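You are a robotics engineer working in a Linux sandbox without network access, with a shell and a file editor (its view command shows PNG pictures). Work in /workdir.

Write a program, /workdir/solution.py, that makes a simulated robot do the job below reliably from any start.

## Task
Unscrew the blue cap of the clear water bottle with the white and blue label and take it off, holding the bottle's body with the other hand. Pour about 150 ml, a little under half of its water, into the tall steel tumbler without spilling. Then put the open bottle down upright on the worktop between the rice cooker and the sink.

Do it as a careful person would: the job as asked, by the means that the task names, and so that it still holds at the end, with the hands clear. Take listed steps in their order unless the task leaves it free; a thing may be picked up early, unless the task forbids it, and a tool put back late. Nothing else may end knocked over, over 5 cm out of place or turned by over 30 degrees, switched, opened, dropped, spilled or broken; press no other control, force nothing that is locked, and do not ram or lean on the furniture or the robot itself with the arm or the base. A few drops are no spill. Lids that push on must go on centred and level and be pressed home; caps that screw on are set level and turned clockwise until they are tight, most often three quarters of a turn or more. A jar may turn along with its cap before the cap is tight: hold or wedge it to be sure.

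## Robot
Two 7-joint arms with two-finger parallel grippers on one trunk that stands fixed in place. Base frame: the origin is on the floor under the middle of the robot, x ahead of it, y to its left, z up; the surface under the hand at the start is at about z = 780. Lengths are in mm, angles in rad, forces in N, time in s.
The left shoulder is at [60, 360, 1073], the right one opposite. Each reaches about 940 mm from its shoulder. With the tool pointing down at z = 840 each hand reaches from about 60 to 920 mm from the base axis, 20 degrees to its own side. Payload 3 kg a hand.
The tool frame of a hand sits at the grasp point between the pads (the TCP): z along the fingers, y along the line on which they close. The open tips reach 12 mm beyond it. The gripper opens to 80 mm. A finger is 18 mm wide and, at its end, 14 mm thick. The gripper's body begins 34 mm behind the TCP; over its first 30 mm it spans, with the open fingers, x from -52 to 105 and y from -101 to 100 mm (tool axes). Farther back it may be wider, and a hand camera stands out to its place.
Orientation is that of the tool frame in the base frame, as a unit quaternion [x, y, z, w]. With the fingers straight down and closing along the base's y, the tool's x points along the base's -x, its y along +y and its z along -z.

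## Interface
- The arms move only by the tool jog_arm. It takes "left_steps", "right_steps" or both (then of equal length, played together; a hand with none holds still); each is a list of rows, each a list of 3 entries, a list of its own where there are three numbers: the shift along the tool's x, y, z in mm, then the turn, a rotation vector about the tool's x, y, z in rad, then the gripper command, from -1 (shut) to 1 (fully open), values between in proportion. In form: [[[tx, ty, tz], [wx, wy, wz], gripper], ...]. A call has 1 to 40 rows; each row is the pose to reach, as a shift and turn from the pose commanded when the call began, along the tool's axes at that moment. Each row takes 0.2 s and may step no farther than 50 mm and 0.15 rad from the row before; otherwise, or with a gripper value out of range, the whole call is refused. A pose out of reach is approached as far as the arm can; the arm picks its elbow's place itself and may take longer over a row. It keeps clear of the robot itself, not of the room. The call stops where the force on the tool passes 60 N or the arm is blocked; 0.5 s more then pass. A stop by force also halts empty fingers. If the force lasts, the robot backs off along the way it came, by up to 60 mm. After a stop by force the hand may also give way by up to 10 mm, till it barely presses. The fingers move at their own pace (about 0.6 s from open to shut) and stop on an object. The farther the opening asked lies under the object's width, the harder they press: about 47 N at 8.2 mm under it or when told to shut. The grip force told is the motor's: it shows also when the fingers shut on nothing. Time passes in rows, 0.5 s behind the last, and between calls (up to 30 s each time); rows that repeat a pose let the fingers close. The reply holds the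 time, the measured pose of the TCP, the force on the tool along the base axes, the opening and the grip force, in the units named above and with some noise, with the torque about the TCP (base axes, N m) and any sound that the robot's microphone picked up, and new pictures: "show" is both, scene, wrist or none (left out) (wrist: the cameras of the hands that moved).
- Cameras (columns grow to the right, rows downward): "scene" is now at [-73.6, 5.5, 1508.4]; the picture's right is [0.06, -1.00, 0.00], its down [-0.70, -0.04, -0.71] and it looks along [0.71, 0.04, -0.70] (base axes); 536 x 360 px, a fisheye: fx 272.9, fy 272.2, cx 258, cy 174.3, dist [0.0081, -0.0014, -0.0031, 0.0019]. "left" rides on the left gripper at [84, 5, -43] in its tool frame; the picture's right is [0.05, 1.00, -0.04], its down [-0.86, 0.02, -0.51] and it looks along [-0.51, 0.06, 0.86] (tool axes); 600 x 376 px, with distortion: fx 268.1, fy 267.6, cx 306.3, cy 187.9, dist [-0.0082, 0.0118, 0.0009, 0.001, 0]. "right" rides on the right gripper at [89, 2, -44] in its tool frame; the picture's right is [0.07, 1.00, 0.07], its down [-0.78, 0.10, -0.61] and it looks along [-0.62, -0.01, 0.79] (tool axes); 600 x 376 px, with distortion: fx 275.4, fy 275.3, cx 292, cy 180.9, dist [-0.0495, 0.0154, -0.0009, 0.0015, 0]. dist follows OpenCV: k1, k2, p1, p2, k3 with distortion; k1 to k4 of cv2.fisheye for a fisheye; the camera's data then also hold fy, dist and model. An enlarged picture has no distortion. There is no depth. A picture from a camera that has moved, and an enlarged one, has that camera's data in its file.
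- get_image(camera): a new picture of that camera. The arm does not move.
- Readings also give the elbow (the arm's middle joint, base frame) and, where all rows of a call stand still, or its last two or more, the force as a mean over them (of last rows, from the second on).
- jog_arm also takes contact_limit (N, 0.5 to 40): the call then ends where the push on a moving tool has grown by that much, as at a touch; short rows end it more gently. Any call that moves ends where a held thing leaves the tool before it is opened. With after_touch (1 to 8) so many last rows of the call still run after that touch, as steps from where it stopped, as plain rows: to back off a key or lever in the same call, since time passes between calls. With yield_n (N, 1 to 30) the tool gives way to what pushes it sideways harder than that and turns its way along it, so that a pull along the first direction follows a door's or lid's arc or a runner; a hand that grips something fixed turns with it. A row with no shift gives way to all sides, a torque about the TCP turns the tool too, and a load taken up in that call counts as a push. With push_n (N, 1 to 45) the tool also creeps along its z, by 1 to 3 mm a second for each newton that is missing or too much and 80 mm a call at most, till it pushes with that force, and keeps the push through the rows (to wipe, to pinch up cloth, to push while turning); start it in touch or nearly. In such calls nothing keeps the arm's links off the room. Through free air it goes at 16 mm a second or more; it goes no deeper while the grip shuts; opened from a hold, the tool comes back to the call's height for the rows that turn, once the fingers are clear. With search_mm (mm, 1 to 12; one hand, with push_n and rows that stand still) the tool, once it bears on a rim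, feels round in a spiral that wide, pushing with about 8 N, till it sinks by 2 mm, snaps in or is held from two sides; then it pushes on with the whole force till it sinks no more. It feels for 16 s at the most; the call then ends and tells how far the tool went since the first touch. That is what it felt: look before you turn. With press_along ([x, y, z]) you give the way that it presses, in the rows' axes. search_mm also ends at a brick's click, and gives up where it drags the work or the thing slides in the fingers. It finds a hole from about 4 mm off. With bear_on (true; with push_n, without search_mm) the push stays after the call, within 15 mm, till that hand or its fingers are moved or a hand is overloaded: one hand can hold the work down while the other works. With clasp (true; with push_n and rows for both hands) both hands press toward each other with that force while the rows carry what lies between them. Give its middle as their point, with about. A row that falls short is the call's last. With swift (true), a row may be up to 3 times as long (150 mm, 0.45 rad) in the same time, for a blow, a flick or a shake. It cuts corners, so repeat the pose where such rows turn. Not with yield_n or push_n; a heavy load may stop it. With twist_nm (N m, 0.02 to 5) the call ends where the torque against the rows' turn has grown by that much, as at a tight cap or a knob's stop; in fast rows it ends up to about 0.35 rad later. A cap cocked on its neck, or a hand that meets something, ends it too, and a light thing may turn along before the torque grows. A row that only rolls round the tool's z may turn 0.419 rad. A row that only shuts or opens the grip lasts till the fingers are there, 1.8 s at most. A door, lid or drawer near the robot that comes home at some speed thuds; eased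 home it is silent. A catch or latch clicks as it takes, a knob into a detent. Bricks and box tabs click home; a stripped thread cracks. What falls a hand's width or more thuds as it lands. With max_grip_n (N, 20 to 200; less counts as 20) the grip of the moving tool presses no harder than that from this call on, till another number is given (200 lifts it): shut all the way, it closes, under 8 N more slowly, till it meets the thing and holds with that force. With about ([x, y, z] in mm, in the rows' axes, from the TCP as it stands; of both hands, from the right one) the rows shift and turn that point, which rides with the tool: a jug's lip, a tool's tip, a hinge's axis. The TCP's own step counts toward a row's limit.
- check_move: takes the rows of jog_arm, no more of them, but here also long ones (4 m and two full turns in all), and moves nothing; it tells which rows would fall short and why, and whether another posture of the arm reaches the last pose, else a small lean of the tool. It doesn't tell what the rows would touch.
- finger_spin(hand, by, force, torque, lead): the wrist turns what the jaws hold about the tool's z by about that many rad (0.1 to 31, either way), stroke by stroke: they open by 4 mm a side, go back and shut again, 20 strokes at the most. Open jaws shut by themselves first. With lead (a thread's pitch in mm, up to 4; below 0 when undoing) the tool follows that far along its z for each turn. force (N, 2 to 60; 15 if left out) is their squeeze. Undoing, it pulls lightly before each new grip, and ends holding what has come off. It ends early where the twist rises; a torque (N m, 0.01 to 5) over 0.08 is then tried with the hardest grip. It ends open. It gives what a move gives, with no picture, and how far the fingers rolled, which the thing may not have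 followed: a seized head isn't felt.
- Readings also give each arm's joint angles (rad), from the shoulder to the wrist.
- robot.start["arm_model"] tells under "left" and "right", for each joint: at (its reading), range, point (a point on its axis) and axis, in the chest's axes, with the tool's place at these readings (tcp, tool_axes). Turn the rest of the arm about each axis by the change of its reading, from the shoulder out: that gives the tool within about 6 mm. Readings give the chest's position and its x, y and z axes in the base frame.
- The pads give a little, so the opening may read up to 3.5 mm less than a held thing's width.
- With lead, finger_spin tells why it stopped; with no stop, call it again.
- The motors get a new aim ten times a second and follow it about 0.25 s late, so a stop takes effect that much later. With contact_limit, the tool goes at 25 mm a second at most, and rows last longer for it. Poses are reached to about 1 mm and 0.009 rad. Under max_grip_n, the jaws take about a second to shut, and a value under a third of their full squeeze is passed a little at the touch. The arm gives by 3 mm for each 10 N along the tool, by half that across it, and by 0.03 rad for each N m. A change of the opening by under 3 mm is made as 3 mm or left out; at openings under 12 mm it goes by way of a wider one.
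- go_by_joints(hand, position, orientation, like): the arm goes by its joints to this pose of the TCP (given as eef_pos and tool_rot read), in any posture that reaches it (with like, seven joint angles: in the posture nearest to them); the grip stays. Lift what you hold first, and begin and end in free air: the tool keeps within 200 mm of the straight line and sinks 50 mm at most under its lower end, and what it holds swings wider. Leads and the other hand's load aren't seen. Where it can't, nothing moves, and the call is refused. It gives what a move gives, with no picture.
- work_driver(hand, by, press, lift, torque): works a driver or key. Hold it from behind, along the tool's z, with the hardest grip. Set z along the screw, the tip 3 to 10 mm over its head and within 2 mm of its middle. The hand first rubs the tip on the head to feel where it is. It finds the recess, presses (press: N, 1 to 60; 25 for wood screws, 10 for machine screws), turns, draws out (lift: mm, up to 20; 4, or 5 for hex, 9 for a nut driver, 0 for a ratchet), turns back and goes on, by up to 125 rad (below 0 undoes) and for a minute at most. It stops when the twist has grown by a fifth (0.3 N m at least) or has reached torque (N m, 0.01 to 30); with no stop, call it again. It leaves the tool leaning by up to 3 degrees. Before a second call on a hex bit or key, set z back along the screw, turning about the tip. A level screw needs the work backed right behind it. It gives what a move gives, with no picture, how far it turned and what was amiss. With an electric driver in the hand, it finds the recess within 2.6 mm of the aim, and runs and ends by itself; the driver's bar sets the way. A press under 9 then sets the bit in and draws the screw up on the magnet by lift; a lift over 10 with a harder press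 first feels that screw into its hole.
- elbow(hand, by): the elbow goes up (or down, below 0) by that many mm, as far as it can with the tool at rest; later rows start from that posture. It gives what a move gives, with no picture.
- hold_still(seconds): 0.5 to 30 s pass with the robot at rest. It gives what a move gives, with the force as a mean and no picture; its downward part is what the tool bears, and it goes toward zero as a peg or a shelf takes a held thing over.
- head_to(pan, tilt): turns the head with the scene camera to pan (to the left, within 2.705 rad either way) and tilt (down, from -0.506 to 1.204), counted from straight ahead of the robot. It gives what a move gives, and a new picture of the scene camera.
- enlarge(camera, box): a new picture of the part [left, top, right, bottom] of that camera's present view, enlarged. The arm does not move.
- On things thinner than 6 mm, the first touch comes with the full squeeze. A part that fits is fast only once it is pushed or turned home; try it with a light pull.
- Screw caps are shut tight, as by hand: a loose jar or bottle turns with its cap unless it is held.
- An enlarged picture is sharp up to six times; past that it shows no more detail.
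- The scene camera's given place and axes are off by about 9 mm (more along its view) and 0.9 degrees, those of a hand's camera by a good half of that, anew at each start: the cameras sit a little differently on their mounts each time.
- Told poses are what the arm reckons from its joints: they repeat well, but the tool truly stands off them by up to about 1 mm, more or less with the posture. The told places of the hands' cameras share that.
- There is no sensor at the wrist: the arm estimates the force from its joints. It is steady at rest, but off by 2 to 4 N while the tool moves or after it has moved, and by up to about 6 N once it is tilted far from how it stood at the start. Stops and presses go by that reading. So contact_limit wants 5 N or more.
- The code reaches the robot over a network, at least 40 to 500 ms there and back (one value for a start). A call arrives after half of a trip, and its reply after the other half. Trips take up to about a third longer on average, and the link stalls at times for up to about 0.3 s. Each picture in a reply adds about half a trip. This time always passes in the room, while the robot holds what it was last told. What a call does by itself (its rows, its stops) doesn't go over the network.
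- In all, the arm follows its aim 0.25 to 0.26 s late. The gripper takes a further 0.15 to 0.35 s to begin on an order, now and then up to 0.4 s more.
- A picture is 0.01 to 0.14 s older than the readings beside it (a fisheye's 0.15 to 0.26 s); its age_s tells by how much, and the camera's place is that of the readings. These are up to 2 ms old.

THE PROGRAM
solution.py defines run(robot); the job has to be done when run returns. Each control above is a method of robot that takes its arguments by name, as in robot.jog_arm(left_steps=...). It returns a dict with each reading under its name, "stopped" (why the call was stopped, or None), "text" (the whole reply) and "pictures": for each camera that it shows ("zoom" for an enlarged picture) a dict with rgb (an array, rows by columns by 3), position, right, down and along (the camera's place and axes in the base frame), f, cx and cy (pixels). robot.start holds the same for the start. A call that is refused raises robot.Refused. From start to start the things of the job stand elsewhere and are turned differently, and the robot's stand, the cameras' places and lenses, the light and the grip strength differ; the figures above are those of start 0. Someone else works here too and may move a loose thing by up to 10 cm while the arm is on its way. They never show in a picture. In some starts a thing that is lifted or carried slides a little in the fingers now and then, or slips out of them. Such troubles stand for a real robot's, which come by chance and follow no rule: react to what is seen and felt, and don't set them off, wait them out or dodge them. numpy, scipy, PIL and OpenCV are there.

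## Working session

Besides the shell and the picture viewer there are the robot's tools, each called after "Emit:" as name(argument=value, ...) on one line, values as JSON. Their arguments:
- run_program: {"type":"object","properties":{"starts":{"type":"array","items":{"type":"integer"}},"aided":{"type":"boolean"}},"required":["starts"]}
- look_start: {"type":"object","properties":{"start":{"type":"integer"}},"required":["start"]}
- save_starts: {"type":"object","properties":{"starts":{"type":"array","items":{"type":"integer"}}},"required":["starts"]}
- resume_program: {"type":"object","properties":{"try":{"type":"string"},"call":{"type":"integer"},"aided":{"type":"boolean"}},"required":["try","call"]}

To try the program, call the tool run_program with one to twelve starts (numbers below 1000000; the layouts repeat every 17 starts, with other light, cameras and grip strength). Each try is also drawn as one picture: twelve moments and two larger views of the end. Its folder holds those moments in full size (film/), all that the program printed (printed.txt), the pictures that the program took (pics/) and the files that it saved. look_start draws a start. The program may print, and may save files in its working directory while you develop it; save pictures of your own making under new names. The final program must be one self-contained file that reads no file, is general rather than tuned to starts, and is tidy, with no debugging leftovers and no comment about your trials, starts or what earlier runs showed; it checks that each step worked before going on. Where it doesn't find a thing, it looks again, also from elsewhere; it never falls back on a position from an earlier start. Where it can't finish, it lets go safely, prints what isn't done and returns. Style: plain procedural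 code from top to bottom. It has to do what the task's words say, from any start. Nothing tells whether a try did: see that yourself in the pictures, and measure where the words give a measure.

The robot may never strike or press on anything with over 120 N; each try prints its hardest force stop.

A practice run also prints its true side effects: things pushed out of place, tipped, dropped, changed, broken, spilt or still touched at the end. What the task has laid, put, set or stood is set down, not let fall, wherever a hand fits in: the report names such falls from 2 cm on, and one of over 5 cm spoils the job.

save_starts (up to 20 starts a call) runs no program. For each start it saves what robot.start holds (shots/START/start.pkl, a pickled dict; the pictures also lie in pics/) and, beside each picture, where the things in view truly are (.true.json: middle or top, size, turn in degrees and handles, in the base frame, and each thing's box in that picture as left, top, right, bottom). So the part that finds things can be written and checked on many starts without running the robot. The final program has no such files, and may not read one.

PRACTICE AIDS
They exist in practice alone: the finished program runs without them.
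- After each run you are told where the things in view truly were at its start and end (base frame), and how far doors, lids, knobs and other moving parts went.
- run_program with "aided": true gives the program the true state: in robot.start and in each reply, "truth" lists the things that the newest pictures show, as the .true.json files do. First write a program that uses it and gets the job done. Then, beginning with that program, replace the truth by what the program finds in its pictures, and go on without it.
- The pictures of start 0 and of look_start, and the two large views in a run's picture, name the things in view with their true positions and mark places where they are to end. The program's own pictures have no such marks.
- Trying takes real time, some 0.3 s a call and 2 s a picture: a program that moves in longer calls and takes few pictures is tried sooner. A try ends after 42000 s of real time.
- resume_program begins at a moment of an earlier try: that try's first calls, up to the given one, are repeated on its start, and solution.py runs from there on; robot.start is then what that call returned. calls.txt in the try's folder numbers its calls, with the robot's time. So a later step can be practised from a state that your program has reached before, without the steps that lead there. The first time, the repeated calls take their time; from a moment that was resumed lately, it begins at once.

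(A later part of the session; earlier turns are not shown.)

Emit:
run_program(starts=[27,30,212,213,214,215,216,221,222,223,239,219], aided=true)

```text
start 27: the program ran to its end; ended at 214 s after 132 calls; force stops 0; side effects: none; picture: runs/029_start27/film.png
truly, at the start (base frame, mm): water bottle middle [664.0, -36.0, 879.0], turned 157.0 degrees; steel tumbler middle [779.0, 158.0, 870.0], turned 164.0 degrees; back worktop top [719.0, 246.0, 775.0], turned -90.0 degrees; water bottle cap middle [664.0, -36.0, 978.0], turned 157.0 degrees
truly, at the end (base frame, mm): water bottle middle [679.0, 283.0, 879.0], turned -178.0 degrees; steel tumbler middle [779.0, 158.0, 870.0], turned 164.0 degrees; back worktop top [719.0, 246.0, 775.0], turned -90.0 degrees; water bottle cap middle [563.0, -46.0, 783.0], turned -8.0 degrees
truly, parts that move: rice cooker cook lever slides from 0 (shut) to 16 (open) mm: -0 at the start, -0 to -0 on the way, -0 at the end
fault {'fn': 'unscrew', 'at': 'for way in (20, 75)', 'part': 0.25}
Trouble: the cap slipped out of the fingers.
Trouble: the cap slipped out of the fingers.
Done: poured about 137 ml.

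fault left: {}

start 30: the program ran to its end; ended at 140 s after 119 calls; force stops 0; side effects: none; picture: runs/029_start30/film.png
truly, at the start (base frame, mm): water bottle middle [705.0, -72.0, 881.0], turned 178.0 degrees; steel tumbler middle [919.0, 59.0, 872.0], turned 28.0 degrees; back worktop top [774.0, 232.0, 777.0], turned -94.0 degrees; water bottle cap middle [705.0, -72.0, 981.0], turned 178.0 degrees
truly, at the end (base frame, mm): water bottle middle [731.0, 240.0, 881.0], turned -170.0 degrees; steel tumbler middle [919.0, 59.0, 872.0], turned 28.0 degrees; back worktop top [774.0, 232.0, 777.0], turned -94.0 degrees; water bottle cap middle [711.0, -91.0, 785.0], turned 48.0 degrees
truly, parts that move: rice cooker cook lever slides from 0 (shut) to 16 (open) mm: -0 at the start, -0 to -0 on the way, -0 at the end; sink cupboard left door turns from 0 (shut) to 100 (open) degrees: 0 at the start, 0 to 0 on the way, 0 at the end
fault {'fn': 'set_down', 'at': 'shifted(down, LOW_LIFT', 'part': 0.93, 'z': 1000}
Done: poured about 145 ml.

fault left: {}

start 212: the program ran to its end; ended at 147 s after 113 calls; force stops 0; side effects: none; picture: runs/029_start212/film.png
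truly, at the start (base frame, mm): water bottle middle [715.0, -2.0, 876.0], turned 175.0 degrees; steel tumbler middle [829.0, 181.0, 867.0], turned -39.0 degrees; back worktop top [721.0, 300.0, 772.0], turned -86.0 degrees; water bottle cap middle [715.0, -2.0, 975.0], turned 175.0 degrees
truly, at the end (base frame, mm): water bottle middle [679.0, 331.0, 876.0], turned -166.0 degrees; steel tumbler middle [829.0, 181.0, 867.0], turned -39.0 degrees; back worktop top [721.0, 300.0, 772.0], turned -86.0 degrees; water bottle cap middle [696.0, 16.0, 780.0], turned 49.0 degrees
truly, parts that move: rice cooker cook lever slides from 0 (shut) to 16 (open) mm: -0 at the start, -0 to -0 on the way, -0 at the end; sink cupboard left door turns from 0 (shut) to 100 (open) degrees: 0 at the start, 0 to 0 on the way, 0 at the end
fault {}
Done: poured about 141 ml.

fault left: {}

start 213: the program ran to its end; ended at 199 s after 112 calls; force stops 0; side effects: none; picture: runs/029_start213/film.png
truly, at the start (base frame, mm): water bottle middle [703.0, 20.0, 884.0], turned -8.0 degrees; steel tumbler middle [957.0, 94.0, 875.0], turned -84.0 degrees; back worktop top [738.0, 317.0, 780.0], turned -91.0 degrees; water bottle cap middle [703.0, 20.0, 984.0], turned -8.0 degrees
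truly, at the end (base frame, mm): water bottle middle [694.0, 321.0, 884.0], turned 13.0 degrees; steel tumbler middle [957.0, 94.0, 875.0], turned -84.0 degrees; back worktop top [738.0, 317.0, 780.0], turned -91.0 degrees; water bottle cap middle [689.0, -9.0, 788.0], turned -151.0 degrees; dish cloth middle [580.0, -449.0, 775.0], its own corners [[520.0, -320.0, 734.0], [521.0, -578.0, 733.0], [672.0, -577.0, 783.0], [668.0, -316.0, 783.0]], 80% lying open
truly, parts that move: rice cooker cook lever slides from 0 (shut) to 16 (open) mm: -0 at the start, -0 to -0 on the way, -0 at the end; sink cupboard left door turns from 0 (shut) to 100 (open) degrees: 0 at the start, 0 to 0 on the way, 0 at the end
fault {}
Done: poured about 148 ml.

fault left: {}

start 214: the program ran to its end; ended at 143 s after 111 calls; force stops 0; side effects: none; picture: runs/029_start214/film.png
truly, at the start (base frame, mm): water bottle middle [664.0, -36.0, 879.0], turned 157.0 degrees; steel tumbler middle [779.0, 158.0, 870.0], turned 164.0 degrees; back worktop top [719.0, 246.0, 775.0], turned -90.0 degrees; water bottle cap middle [664.0, -36.0, 978.0], turned 157.0 degrees
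truly, at the end (base frame, mm): water bottle middle [676.0, 277.0, 879.0], turned 174.0 degrees; steel tumbler middle [779.0, 158.0, 870.0], turned 164.0 degrees; back worktop top [719.0, 246.0, 775.0], turned -90.0 degrees; water bottle cap middle [678.0, 4.0, 783.0], turned 30.0 degrees
truly, parts that move: rice cooker cook lever slides from 0 (shut) to 16 (open) mm: -0 at the start, -0 to -0 on the way, -0 at the end
fault {}
Done: poured about 149 ml.

fault left: {}

start 215: the program ran to its end; ended at 155 s after 116 calls; force stops 0; side effects: none; picture: runs/029_start215/film.png
truly, at the start (base frame, mm): water bottle middle [646.0, 49.0, 883.0], turned -28.0 degrees; steel tumbler middle [966.0, 280.0, 874.0], turned -6.0 degrees; back worktop top [700.0, 329.0, 779.0], turned -87.0 degrees; water bottle cap middle [646.0, 49.0, 983.0], turned -28.0 degrees
truly, at the end (base frame, mm): water bottle middle [652.0, 330.0, 883.0], turned -16.0 degrees; steel tumbler middle [966.0, 280.0, 874.0], turned -6.0 degrees; back worktop top [700.0, 329.0, 779.0], turned -87.0 degrees; water bottle cap middle [679.0, 1.0, 787.0], turned -162.0 degrees
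truly, parts that move: rice cooker cook lever slides from 0 (shut) to 16 (open) mm: -0 at the start, -0 to -0 on the way, -0 at the end; sink cupboard left door turns from 0 (shut) to 100 (open) degrees: 0 at the start, 0 to 0 on the way, 0 at the end
fault {}
Done: poured about 156 ml.

fault left: {}

start 216: the program ran to its end; ended at 241 s after 181 calls; force stops 0; side effects: none; picture: runs/029_start216/film.png
truly, at the start (base frame, mm): water bottle middle [707.0, 43.0, 889.0], turned -2.0 degrees; steel tumbler middle [836.0, 317.0, 881.0], turned 162.0 degrees; back worktop top [700.0, 347.0, 786.0], turned -83.0 degrees; water bottle cap middle [707.0, 43.0, 989.0], turned -2.0 degrees
truly, at the end (base frame, mm): water bottle middle [660.0, 361.0, 889.0], turned 19.0 degrees; steel tumbler middle [836.0, 317.0, 881.0], turned 162.0 degrees; back worktop top [700.0, 347.0, 786.0], turned -83.0 degrees; water bottle cap middle [697.0, 30.0, 793.0], turned -123.0 degrees
truly, parts that move: rice cooker cook lever slides from 0 (shut) to 16 (open) mm: -0 at the start, -0 to -0 on the way, -0 at the end; sink cupboard left door turns from 0 (shut) to 100 (open) degrees: 0 at the start, 0 to 0 on the way, 0 at the end
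fault {}
Trouble: the bottle slid in the fingers.
Trouble: the bottle slid in the fingers.
Done: poured about 141 ml.

fault left: {}

start 221: the program ran to its end; ended at 160 s after 113 calls; force stops 0; side effects: none; picture: runs/029_start221/film.png
truly, at the start (base frame, mm): water bottle middle [740.0, -110.0, 884.0], turned -170.0 degrees; steel tumbler middle [877.0, -27.0, 875.0], turned 21.0 degrees; back worktop top [777.0, 165.0, 780.0], turned -97.0 degrees; water bottle cap middle [740.0, -110.0, 984.0], turned -170.0 degrees
truly, at the end (base frame, mm): water bottle middle [722.0, 45.0, 884.0], turned -147.0 degrees; steel tumbler middle [877.0, -27.0, 875.0], turned 21.0 degrees; back worktop top [777.0, 165.0, 780.0], turned -97.0 degrees; water bottle cap middle [739.0, 159.0, 788.0], turned 163.0 degrees; rice cooker cook lever middle [914.0, 550.0, 879.0], slid to -0.0 (shut 0.0, open 16.0); rice cooker lid middle [863.0, 709.0, 999.0], turned to -0.0 degrees (shut 0.0, open 95.0)
truly, parts that move: rice cooker cook lever slides from 0 (shut) to 16 (open) mm: -0 at the start, -0 to -0 on the way, -0 at the end; corner cupboard door turns from 0 (shut) to 100 (open) degrees: 0 at the start, 0 to 0 on the way, 0 at the end; rice cooker lid turns from 0 (shut) to 95 (open) degrees: -0 at the start, -0 to -0 on the way, -0 at the end
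fault {}
Done: poured about 150 ml.

fault left: {}

start 222: the program ran to its end; ended at 197 s after 124 calls; force stops 0; side effects: none; picture: runs/029_start222/film.png
truly, at the start (base frame, mm): water bottle middle [530.0, 468.0, 878.0], turned 75.0 degrees; steel tumbler middle [612.0, 816.0, 869.0], turned 159.0 degrees; back worktop top [348.0, 723.0, 774.0], turned -46.0 degrees; water bottle cap middle [530.0, 468.0, 978.0], turned 75.0 degrees
truly, at the end (base frame, mm): water bottle middle [344.0, 727.0, 878.0], turned 127.0 degrees; steel tumbler middle [612.0, 816.0, 869.0], turned 159.0 degrees; back worktop top [348.0, 723.0, 774.0], turned -46.0 degrees; water bottle cap middle [634.0, 229.0, 782.0], turned -109.0 degrees
truly, parts that move: rice cooker cook lever slides from 0 (shut) to 16 (open) mm: -0 at the start, -0 to -0 on the way, -0 at the end; sink cupboard right door turns from 0 (shut) to 100 (open) degrees: 0 at the start, 0 to 0 on the way, 0 at the end
fault {}
Done: poured about 143 ml.

fault left: {}

start 223: the program ran to its end; ended at 177 s after 113 calls; force stops 0; side effects: none; picture: runs/029_start223/film.png
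truly, at the start (base frame, mm): water bottle middle [700.0, -249.0, 890.0], turned 65.0 degrees; steel tumbler middle [925.0, -147.0, 881.0], turned -35.0 degrees; back worktop top [893.0, -40.0, 786.0], turned -128.0 degrees; water bottle cap middle [700.0, -249.0, 990.0], turned 65.0 degrees
truly, at the end (base frame, mm): water bottle middle [884.0, 4.0, 890.0], turned 106.0 degrees; steel tumbler middle [925.0, -147.0, 881.0], turned -35.0 degrees; back worktop top [893.0, -40.0, 786.0], turned -128.0 degrees; water bottle cap middle [791.0, 31.0, 794.0], turned 42.0 degrees
truly, parts that move: corner cupboard door turns from 0 (shut) to 100 (open) degrees: 0 at the start, 0 to 0 on the way, 0 at the end; rice cooker cook lever slides from 0 (shut) to 16 (open) mm: -0 at the start, -0 to -0 on the way, -0 at the end
fault {}
Done: poured about 146 ml.

fault left: {}

start 239: the program ran to its end; ended at 179 s after 150 calls; force stops 0; side effects: none; picture: runs/029_start239/film.png
truly, at the start (base frame, mm): water bottle middle [530.0, 468.0, 878.0], turned 75.0 degrees; steel tumbler middle [612.0, 816.0, 869.0], turned 159.0 degrees; back worktop top [348.0, 723.0, 774.0], turned -46.0 degrees; water bottle cap middle [530.0, 468.0, 978.0], turned 75.0 degrees
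truly, at the end (base frame, mm): water bottle middle [348.0, 731.0, 878.0], turned 127.0 degrees; steel tumbler middle [612.0, 816.0, 869.0], turned 159.0 degrees; back worktop top [348.0, 723.0, 774.0], turned -46.0 degrees; water bottle cap middle [641.0, 222.0, 782.0], turned -106.0 degrees
truly, parts that move: rice cooker cook lever slides from 0 (shut) to 16 (open) mm: -0 at the start, -0 to -0 on the way, -0 at the end; sink cupboard right door turns from 0 (shut) to 100 (open) degrees: 0 at the start, 0 to 0 on the way, 0 at the end
fault {}
Done: poured about 142 ml.

fault left: {}

start 219: the program ran to its end; ended at 159 s after 112 calls; force stops 0; side effects: none; picture: runs/029_start219/film.png
truly, at the start (base frame, mm): water bottle middle [737.0, -71.0, 876.0], turned 12.0 degrees; steel tumbler middle [874.0, 143.0, 868.0], turned -20.0 degrees; back worktop top [748.0, 216.0, 773.0], turned -95.0 degrees; water bottle cap middle [737.0, -71.0, 976.0], turned 12.0 degrees
truly, at the end (base frame, mm): water bottle middle [718.0, 233.0, 876.0], turned 25.0 degrees; steel tumbler middle [874.0, 143.0, 868.0], turned -20.0 degrees; back worktop top [748.0, 216.0, 773.0], turned -95.0 degrees; water bottle cap middle [688.0, -94.0, 780.0], turned -116.0 degrees
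truly, parts that move: rice cooker cook lever slides from 0 (shut) to 16 (open) mm: -0 at the start, -0 to -0 on the way, -0 at the end; sink cupboard left door turns from 0 (shut) to 100 (open) degrees: 0 at the start, 0 to 0 on the way, 0 at the end
fault {}
Done: poured about 145 ml.

fault left: {}
```

```bash
cd /workdir && python3 dev/build.py final && wc -l solution.py && grep -n "DEV\|truth\|open(\|imwrite\|pickle" solution.py; ls runs | tail -5; cat dev/build.py
```

```text
1195 lines
1195 solution.py
535:def ease_open(job, hand):
790:        ease_open(job, hand)
868:    ease_open(job, hand)
1167:        ease_open(job, job.holder)
029_start222
029_start223
029_start239
029_start27
029_start30
import sys,re
mode=sys.argv[1]
s=''.join(open(f'/workdir/src/{n}.py').read() for n in 'a_head b_vision c_water d_arms e_look f_job'.split())
if mode=='final': s=''.join(l for l in s.splitlines(True) if not l.rstrip().endswith('# DEV'))
else: s+=open('/workdir/dev/devtail.py').read()+f'\nDRY = {mode=="dry"}\n'
open('/workdir/solution.py','w').write(s)
print(len(s.splitlines()),'lines')
```

```bash
cd /workdir && sed -n 1,420p solution.py
```

```text
"""Unscrew the water bottle, pour about 150 ml into the steel tumbler and stand the bottle down.

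One hand (the holder) grips the bottle's body from the side. The other (the helper) takes the cap
off, sets it down and then watches the tumbler. Lengths are in mm, volumes in ml.
"""
from contextlib import suppress
from types import SimpleNamespace

import cv2
import numpy as np
from scipy.ndimage import gaussian_filter1d, map_coordinates
from scipy.optimize import brentq, least_squares, minimize
from scipy.spatial.transform import Rotation

# The bottle, with heights counted from its foot: (height, outer radius), and what sits on it.
BOTTLE = np.array([(0, 25), (5, 29.5), (12, 31), (138, 31), (148, 29.5), (157, 25.5), (167, 21.3),
                   (176, 17.2), (183, 13.5), (208, 13.5)])
MOUTH, NECK_R, BODY_R, WALL = 208.0, 13.5, 31.0, 1.0
CAP_TOP, CAP_H, CAP_R = 212.0, 16.0, 16.0
ORANGE_LINE, WATER_R = 120.0, 29.6
RIM, RIM_R = 190.0, 49.0

# Outlines as circles (radius, height above the thing's top).
OUTLINES = {"cap": [(15.6, 0), (16.2, -1), (16.2, -16), (16, -19), (16, -21)],
            "ring": [(15.5, -19.5), (15.5, -22.4)],
            "tumbler": [(47.4, 0)]}

# The stream, in ml/s: FLOW_GAIN * (the surface's height above the lip + FLOW_HEAD) ** FLOW_POWER.
FLOW_GAIN, FLOW_HEAD, FLOW_POWER = 0.00275, 4.2, 3.45

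# The lip's way to the tumbler: (tilt in degrees, short of its middle, drawn back along the tool, above its rim).
LIP_PATH = np.array([(0, 190, 105, 228), (25, 125, 50, 190), (50, 62, 0, 112), (62, 34, 0, 64),
                     (70, 21, 0, 35), (75, 16, 0, 23), (88, 16, 0, 14)])

# Balls that cover a hand: (x, y, z in tool axes, radius).
HAND_BALLS = np.array([(0, -75, -68, 42), (0, 0, -68, 42), (0, 75, -68, 42), (88, 0, -48, 28),
                       (0, 0, -140, 50), (0, 0, -230, 50)])
# And a forearm: (from the wrist along it, along the wrist's hinge, radius).
FOREARM_BALLS = np.array([(0, -25, 58), (0, 75, 55), (80, 70, 50), (170, 30, 60), (250, 0, 60), (330, 0, 62)])
ELBOW_R = 100.0
ELBOW_INWARD = (0.9, -0.4, 1.5, -1.9, 1.0, -0.4)
STRAIGHT_ELBOW = 0.45
DOWN_REACH = 765.0
FRONT_STRIP, FREE_DEPTH, BACK_ROW_HEIGHT = 60.0, 370.0, 130.0
SINK_HALF, COOKER_HALF = 260.0, 70.0
BOTTLE_GRIP_N, CAP_GRIP_N = 40, 25

POUR_ML, POUR_SLACK = 150.0, 15.0
WORKTOP_GUESS = 780.0
GRIP_HEIGHT, GRIP_AHEAD, LOW_LIFT = 80.0, 2.5, 30.0
ROW_S = 0.2
UP = np.array([0.0, 0.0, 1.0])
UPRIGHT = np.eye(3)
OUTWARD = {"left": 1, "right": -1}

# What the filter estimates: how each camera sits off its told place, and the tops of the two things.
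SLOT = {"scene": slice(0, 6), "left": slice(6, 12), "right": slice(12, 18),
        "cap": slice(18, 21), "ring": slice(18, 21), "tumbler": slice(21, 24)}


class Failed(Exception):
    """A step could not be done."""


class NoWay(Failed):
    """No rehearsed route was good enough, so nothing moved."""


# ---------------------------------------------------------------- geometry

def level_dir(angle):
    return np.array([np.cos(angle), np.sin(angle), 0.0])


def bearing(vector):
    return np.arctan2(vector[1], vector[0])


def turn(rotvec):
    return Rotation.from_rotvec(rotvec).as_matrix()


def rotvec(matrix):
    return Rotation.from_matrix(matrix).as_rotvec()


def skew(v):
    return np.array([[0, -v[2], v[1]], [v[2], 0, -v[0]], [-v[1], v[0], 0]])


def at_height(point, z):
    return np.array([point[0], point[1], z])


def apart(a, b):
    """Distance as seen from above."""
    return np.linalg.norm((a - b)[..., :2], axis=-1)


def grid(*axes):
    return np.stack(np.meshgrid(*axes, indexing="ij"), -1).reshape(-1, len(axes)).astype(float)


def circle(radius, height, count):
    return np.array([radius * level_dir(a) + height * UP for a in np.arange(count) * 2 * np.pi / count])


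def sideways(heading):
    """Tool axes with the fingers level along the heading and the camera on top."""
    z = level_dir(heading)
    return np.stack([UP, np.cross(z, UP), z], 1)


def downward(heading):
    """Tool axes with the fingers down and the camera looking toward the heading."""
    x = -level_dir(heading)
    return np.stack([x, np.cross(-UP, x), -UP], 1)


def tipped(heading, angle):
    """The turn that tips what is upright toward the heading."""
    return turn(np.cross(UP, level_dir(heading)) * angle)


# ---------------------------------------------------------------- pictures

def camera_axes(pic):
    return np.stack([pic["right"], pic["down"], pic["along"]], 1)


def with_pose(pic, position, axes):
    return dict(pic, position=position, right=axes[:, 0], down=axes[:, 1], along=axes[:, 2])


def project(pic, points):
    x, y, z = np.moveaxis((points - pic["position"]) @ camera_axes(pic), -1, 0)
    k = pic.get("dist")
    if pic.get("model") == "fisheye":
        r = np.hypot(x, y) + 1e-9
        angle = np.arctan2(r, z)
        gain = angle * np.polyval([k[3], k[2], k[1], k[0], 1], angle ** 2) / r
        a, b = x * gain, y * gain
    else:
        a, b = x / np.maximum(z, 1e-3), y / np.maximum(z, 1e-3)
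        if k is not None:
            a, b = np.clip(a, -3, 3), np.clip(b, -3, 3)
            r2 = np.minimum(a * a + b * b, 2.5)
            gain = np.polyval([k[4], k[1], k[0], 1], r2)
            a, b = (a * gain + 2 * k[2] * a * b + k[3] * (r2 + 2 * a * a),
                    b * gain + 2 * k[3] * a * b + k[2] * (r2 + 2 * b * b))
    return np.stack([pic["cx"] + pic["f"] * a, pic["cy"] + pic.get("fy", pic["f"]) * b], -1)


def sample(image, uv):
    """Values at pixel places, NaN outside the picture."""
    return map_coordinates(image, [uv[..., 1], uv[..., 0]], order=1, cval=np.nan)


def shades(pic):
    """Lightness and a few hues, with the picture's pale parts taken as white."""
    rgb = cv2.GaussianBlur(np.asarray(pic["rgb"], np.float32), (0, 0), 0.6)
    flat = rgb[::3, ::3].reshape(-1, 3)
    paleness = flat.min(1)
    white = np.median(flat[paleness >= np.percentile(paleness, 65)], axis=0)
    r, g, b = np.moveaxis(rgb / np.maximum(white, 1), -1, 0)
    return {"light": (r + g + b) / 3,
            "blue": (b - r) / (b + r + 0.12),
            "wood": (r - g) / (r + g + 0.12),
            "green": (g - np.maximum(b, 0.9 * r)) / (g + b + 0.12)}


def probe(pic, image, places, offsets):
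    """Values round each place, at offsets (to the side, toward the camera, up)."""
    toward = (pic["position"] - places) * [1, 1, 0]
    toward /= np.linalg.norm(toward, axis=1, keepdims=True) + 1e-9
    frames = np.stack([np.cross(UP, toward), toward, np.broadcast_to(UP, toward.shape)], 1)
    return sample(image, project(pic, places[:, None] + np.array(offsets, float) @ frames))


def likeness(pic, thing, tops, whole=False):
    """How well the picture shows the thing with its top at each place; whole: label and all."""
    shade = shades(pic)
    if thing == "cap":
        inner = probe(pic, shade["blue"], tops, [(0, 0, -8), (9, 0, -8), (-9, 0, -8), (0, -8, -3), (0, 8, -13)])
        outer = probe(pic, shade["blue"], tops, [(25, 0, -8), (-25, 0, -8), (0, -23, 9), (18, -18, 5), (-18, -18, 5)])
        score = (inner.min(1) + inner.mean(1)) / 2 - np.maximum(outer.max(1), 0)
        if whole:
            band = probe(pic, shade["blue"], tops, [(0, 31, -168), (18, 25, -168), (-18, 25, -168)])
            label = probe(pic, shade["blue"], tops, [(0, 31, -112), (18, 25, -112), (-18, 25, -112)])
            score = np.minimum(score, 2.5 * (band.mean(1) - label.mean(1)))
    elif thing == "ring":
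        inner = probe(pic, shade["blue"], tops, circle(15, -20.5, 12))
        outer = probe(pic, shade["blue"], tops, np.vstack([circle(27, -20.5, 8), [(0, 0, -20.5)]]))
        score = 1.5 * (inner.mean(1) - np.maximum(outer.max(1), 0))
    else:
        inner = probe(pic, shade["light"], tops, [(0, 0, 0), (36, 0, 0), (-36, 0, 0), (0, 32, 0), (0, -32, 0),
                                                  (25, 23, 0), (-25, 23, 0), (25, -23, 0), (-25, -23, 0)])
        outer = probe(pic, shade["light"], tops, [(60, 0, 0), (-60, 0, 0), (0, -62, 3), (44, -44, 2), (-44, -44, 2)])
        body = probe(pic, shade["light"], tops, [(0, 49, -16), (30, 39, -18), (-30, 39, -18), (0, 48, -60),
                                                 (25, 40, -90), (-25, 40, -90), (0, 37, -150)])
        outer, body = (np.where(np.isnan(ring), body[:, :1], ring) for ring in (outer, body))
        dark = np.sort(inner, 1)[:, -3:].mean(1)
        around = np.minimum(np.median(outer, 1), body.min(1))
        score = (around - dark) / (around + dark + 0.2) - 1.5 * np.maximum(np.sort(body, 1)[:, -2] - 0.85, 0)
    return np.nan_to_num(score, nan=-1)


def spot(pic, thing, near, reach, whole=False):
    """The likeliest places of the thing's top within reach of a point at its height, best first."""
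    steps = np.arange(-reach, reach + 1, 2 if reach < 300 else 6)
    tops = near + grid(steps, steps, [0])
    tops = tops[np.isfinite(sample(np.zeros(pic["rgb"].shape[:2]), project(pic, tops)))]
    if not len(tops):
        return []
    score = likeness(pic, thing, tops, whole)
    found = []
    while len(found) < 3 and score.max() > (0.18 if thing == "cap" else 0.1):
        found.append(tops[score.argmax()])
        score[apart(tops, found[-1]) < 70] = -1
    return found


def fit_outline(pic, thing, top, lean):
    """The top's place at which the thing's outline lies on the picture's edges, or None."""
    shade = shades(pic)
    image = -0.5 * np.log(shade["light"] + 0.15) if thing == "tumbler" else np.maximum(shade["blue"], 0)
    model = np.vstack([circle(r, z, 72) for r, z in OUTLINES[thing]]) @ lean.T
    for window in (9, 4, 1.5):
        px = pic["f"] / ((top - pic["position"]) @ pic["along"])
        uv = project(pic, top + model)
        hull = cv2.convexHull(uv.astype(np.float32), returnPoints=False)[:, 0]
        uv = uv[hull]
        normal = (np.roll(uv, -1, 0) - np.roll(uv, 1, 0))[:, ::-1] * [1, -1]
        normal /= np.linalg.norm(normal, axis=1, keepdims=True) + 1e-9
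        normal *= np.sign(((uv - uv.mean(0)) * normal).sum(1, keepdims=True))
        steps = np.arange(-window * px - 2, window * px + 2, 0.25)
        across = sample(image, uv[:, None] + steps[:, None] * normal[:, None])
        fall = np.nan_to_num(-gaussian_filter1d(across, 5, axis=1, order=1, mode="nearest"))
        edge = uv + steps[fall.argmax(1), None] * normal
        clear = fall.max(1) > 0.004

        def miss(place):
            return ((project(pic, place + model[hull]) - edge) * normal).sum(1)[clear] / px

        if clear.mean() < 0.7:
            return None
        top = least_squares(miss, top, loss="cauchy", f_scale=window / 8).x
    return top if (np.abs(miss(top)) < 0.5 + 0.6 / px).sum() > 0.72 * len(hull) else None


def front_edge(pic, foot):
    """The worktop's frame, from the top of the wooden doors under its slab.

    Its origin is on the front edge next to the bottle's foot, x toward the wall, y to the left.
    """
    wood = np.clip(shades(pic)["wood"] / 0.2, 0, 1)
    along = np.arange(-400, 401, 20)
    best = (0, 0, 0)
    for headings in (np.arange(-90, 91, 2.0), np.arange(-2, 2.1, 0.25)):
        for heading in np.radians(headings) + best[1]:
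            depths = np.arange(-420, 11, 3)
            points = foot + grid(depths, along, [-45]) @ turn(UP * heading).T
            rows = np.nan_to_num(sample(wood, project(pic, points))).reshape(len(depths), -1).mean(1)
            step = -gaussian_filter1d(rows, 3, order=1, mode="nearest") * 7.5
            best = max(best, (step.max(), heading, depths[step.argmax()]))
    if best[0] < 0.25:
        return None
    return foot + level_dir(best[1]) * best[2], turn(UP * best[1])


def sink_middle(pic, edge):
    """Where along the front edge the dark basin lies, with pale worktop on both sides, or None."""
    origin, axes = edge
    along, depths = np.arange(-1200, 1201, 10), np.arange(190, 441, 25)
    light = sample(shades(pic)["light"], project(pic, origin + grid(depths, along, [0]) @ axes.T))
    light = light.reshape(len(depths), -1)
    basin = np.convolve((light < 0.66).mean(0), np.ones(37) / 37, "same")
    pale = np.convolve((light > 0.66).mean(0), np.ones(5) / 5, "same")
    score = basin + np.minimum(np.roll(pale, 25), np.roll(pale, -25)) / 2
    best = np.argmax(score - np.abs(along) / 1500)
    return along[best] if score[best] > 1.05 else None


def cooker_middle(pic, edge, sink):
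    """Where along the front edge the rice cooker's green label lies, or None."""
    origin, axes = edge
    places = grid(np.arange(0, 351, 10), -np.sign(sink) * np.arange(250, 1301, 10), [95])
    shade = shades(pic)
    points = origin + places @ axes.T
    label = probe(pic, shade["green"], points, grid([-14, 0, 14], [0], [-9, 9]))
    around = probe(pic, shade["green"], points, [(75, 0, 0), (-75, 0, 0), (0, 0, 70), (0, 0, -70)])
    score = np.nan_to_num(label.mean(1) - np.nan_to_num(around).max(1), nan=-1)
    return places[score.argmax(), 1] if score.max() > 0.1 else None




# ---------------------------------------------------------------- the water

def round_circles(pic, image, centres, radius, out, span):
    """Values just outside level circles as seen from above, up to span degrees from their far side."""
    angles = np.radians(np.arange(-span, span + 1, 4))
    offsets = np.stack([(radius + out) * np.sin(angles), -(radius + out) * np.cos(angles), out * np.cos(angles)], 1)
    return probe(pic, image, np.atleast_2d(centres), offsets)


def best_centre(score, centres):
    best = minimize(lambda c: -score(c)[0], centres[0], method="Nelder-Mead",
                    options={"initial_simplex": centres[score(centres).argmax()] + np.eye(4, 3), "xatol": 0.05})
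    return best.x, -best.fun


def water_line(pic, foot):
    """From the holder's camera: a point on the bottle's axis, its height in the bottle and the water's.

    The point is the middle of the label's orange line or, where water covers that, of the water's
    surface; then the heights are None. Gives None if no bottle stands near that foot.
    """
    shade = shades(pic)

    def step(hue, centres, radius, one, other, span):
        return np.nan_to_num(round_circles(pic, shade[hue], centres, radius, one, span)
                             - round_circles(pic, shade[hue], centres, radius, other, span))

    def orange(centres):
        return np.minimum(*[step("blue", centres, BODY_R, out, 0, 104) for out in (-1.5, 1.5)]).mean(1)

    def surface(centres):
        return np.clip(step("wood", centres, WATER_R, 0.7, -0.7, 176), -0.03, 0.06).mean(1)

    shifts = np.arange(-14, 15, 1.75)
    line, line_score = best_centre(orange, foot + grid(shifts, shifts, ORANGE_LINE + np.arange(-25, 9, 1.25)))
    water, water_score = best_centre(surface, foot + grid(shifts, shifts, np.arange(100, 146, 1.5)))
    if line_score < 0.06:
        return (water, None, None) if water_score > 0.018 else None
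    depths = np.arange(3, 85, 0.25)
    shine = np.median(step("light", line - depths[:, None] * UP, WATER_R, -0.5, 0.5, 88), axis=1)
    return line, ORANGE_LINE, ORANGE_LINE - depths[shine.argmax()]


def volume(tilt, head):
    """What the tilted bottle holds with the water's surface that high above its lip."""
    heights = np.arange(1.5, MOUTH)
    radii = np.interp(heights, *BOTTLE.T) - WALL
    chord = (np.asarray(head)[..., None] + (MOUTH - heights) * np.cos(tilt)) / np.sin(tilt) - radii[-1]
    c = np.clip(chord / radii, -1, 1)
    return (radii ** 2 * (np.pi - np.arccos(c) + c * np.sqrt(1 - c * c))).sum(-1) / 1000


def content(level):
    """What the upright bottle holds at that level."""
    return volume(0.02, level - MOUTH)


def outflow(ml, tilts):
    """What runs out while the bottle passes through these tilts, one a row."""
    heads = np.arange(-8, 30, 2.0)
    left = ml
    for tilt in tilts:
        head = np.interp(left, volume(tilt, heads), heads)
        left -= ROW_S * FLOW_GAIN * max(head + FLOW_HEAD, 0) ** FLOW_POWER
    return ml - left


def pouring_tilts(ml, wanted):
    """Tilts, one a row, that let that much run out in a steady stream and then cut it off."""
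    first = brentq(lambda tilt: volume(tilt, 0) - ml, 0.5, 1.7)
    rows = int(np.clip(12 + wanted / 9, 16, 29))

    def tilts(last):
        return np.r_[first + np.radians([-6, -4, -2, -0.5]), np.linspace(first + 0.015, last, rows - 4), [last] * 4,
                     np.linspace(last, first - np.radians(10), 8)[1:]]

    return tilts(brentq(lambda last: outflow(ml, tilts(last)) - wanted, first, 1.75, xtol=1e-3))


# ---------------------------------------------------------------- rehearsing moves

def arm_of(start, hand):
    model = start["arm_model"][hand]
    chest, axes = np.array(start["chest position"]), np.array(start["chest axes"])
    pivots = np.array(model["axis"]) @ axes
    low, high = np.array(model["range"]).T
    low[3] = STRAIGHT_ELBOW
    return SimpleNamespace(at=np.array(model["at"]), low=low, high=high,
                           points=chest + np.array(model["point"]) @ axes,
                           pivots=pivots / np.linalg.norm(pivots, axis=1, keepdims=True),
                           tcp=chest + np.array(model["tcp"]) @ axes,
                           axes=turn(rotvec((np.array(model["tool_axes"]) @ axes).T)))


def forward(arm, postures):
    """For each posture: the TCP, the tool's axes, and each joint's place and axis."""
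    spin, shift, points, pivots = np.tile(UPRIGHT, (len(postures), 1, 1)), 0, [], []
    for point, pivot, angles in zip(arm.points, arm.pivots, (postures - arm.at).T):
        points.append(spin @ point + shift)
        pivots.append(spin @ pivot)
        spin = spin @ turn(angles[:, None] * pivot)
        shift = points[-1] - spin @ point
    return spin @ arm.tcp + shift, spin @ arm.axes, np.stack(points, 1), np.stack(pivots, 1)


def follow(arm, postures, places, axes, rounds):
    """The postures that the least joint motion leads to, and the room left in their tightest joint."""
    for _ in range(rounds):
        tcp, tool, points, pivots = forward(arm, postures)
        miss = np.hstack([(places - tcp) / 300, rotvec(axes @ tool.swapaxes(1, 2))])
        rates = np.concatenate([np.cross(pivots, tcp[:, None] - points) / 300, pivots], 2)
        change = (rates @ np.linalg.solve(rates.swapaxes(1, 2) @ rates + 2e-3 * np.eye(6), miss[..., None]))[..., 0]
        change *= 0.4 / np.maximum(np.abs(change).max(1, keepdims=True), 0.4)
        postures = np.clip(postures + change, arm.low, arm.high)
    room = np.minimum(postures - arm.low, arm.high - postures).min(1)
    return postures, room - 10 * np.linalg.norm(miss, axis=1)


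def balls(arm, postures):
    """Centres and radii of balls that cover the hand and the forearm."""
    tcp, tool, points, pivots = forward(arm, postures)
    wrist, elbow = points[:, 5], points[:, 3]
    upward = pivots[:, 4] * np.sign(((elbow - wrist) * pivots[:, 4]).sum(1, keepdims=True))
```

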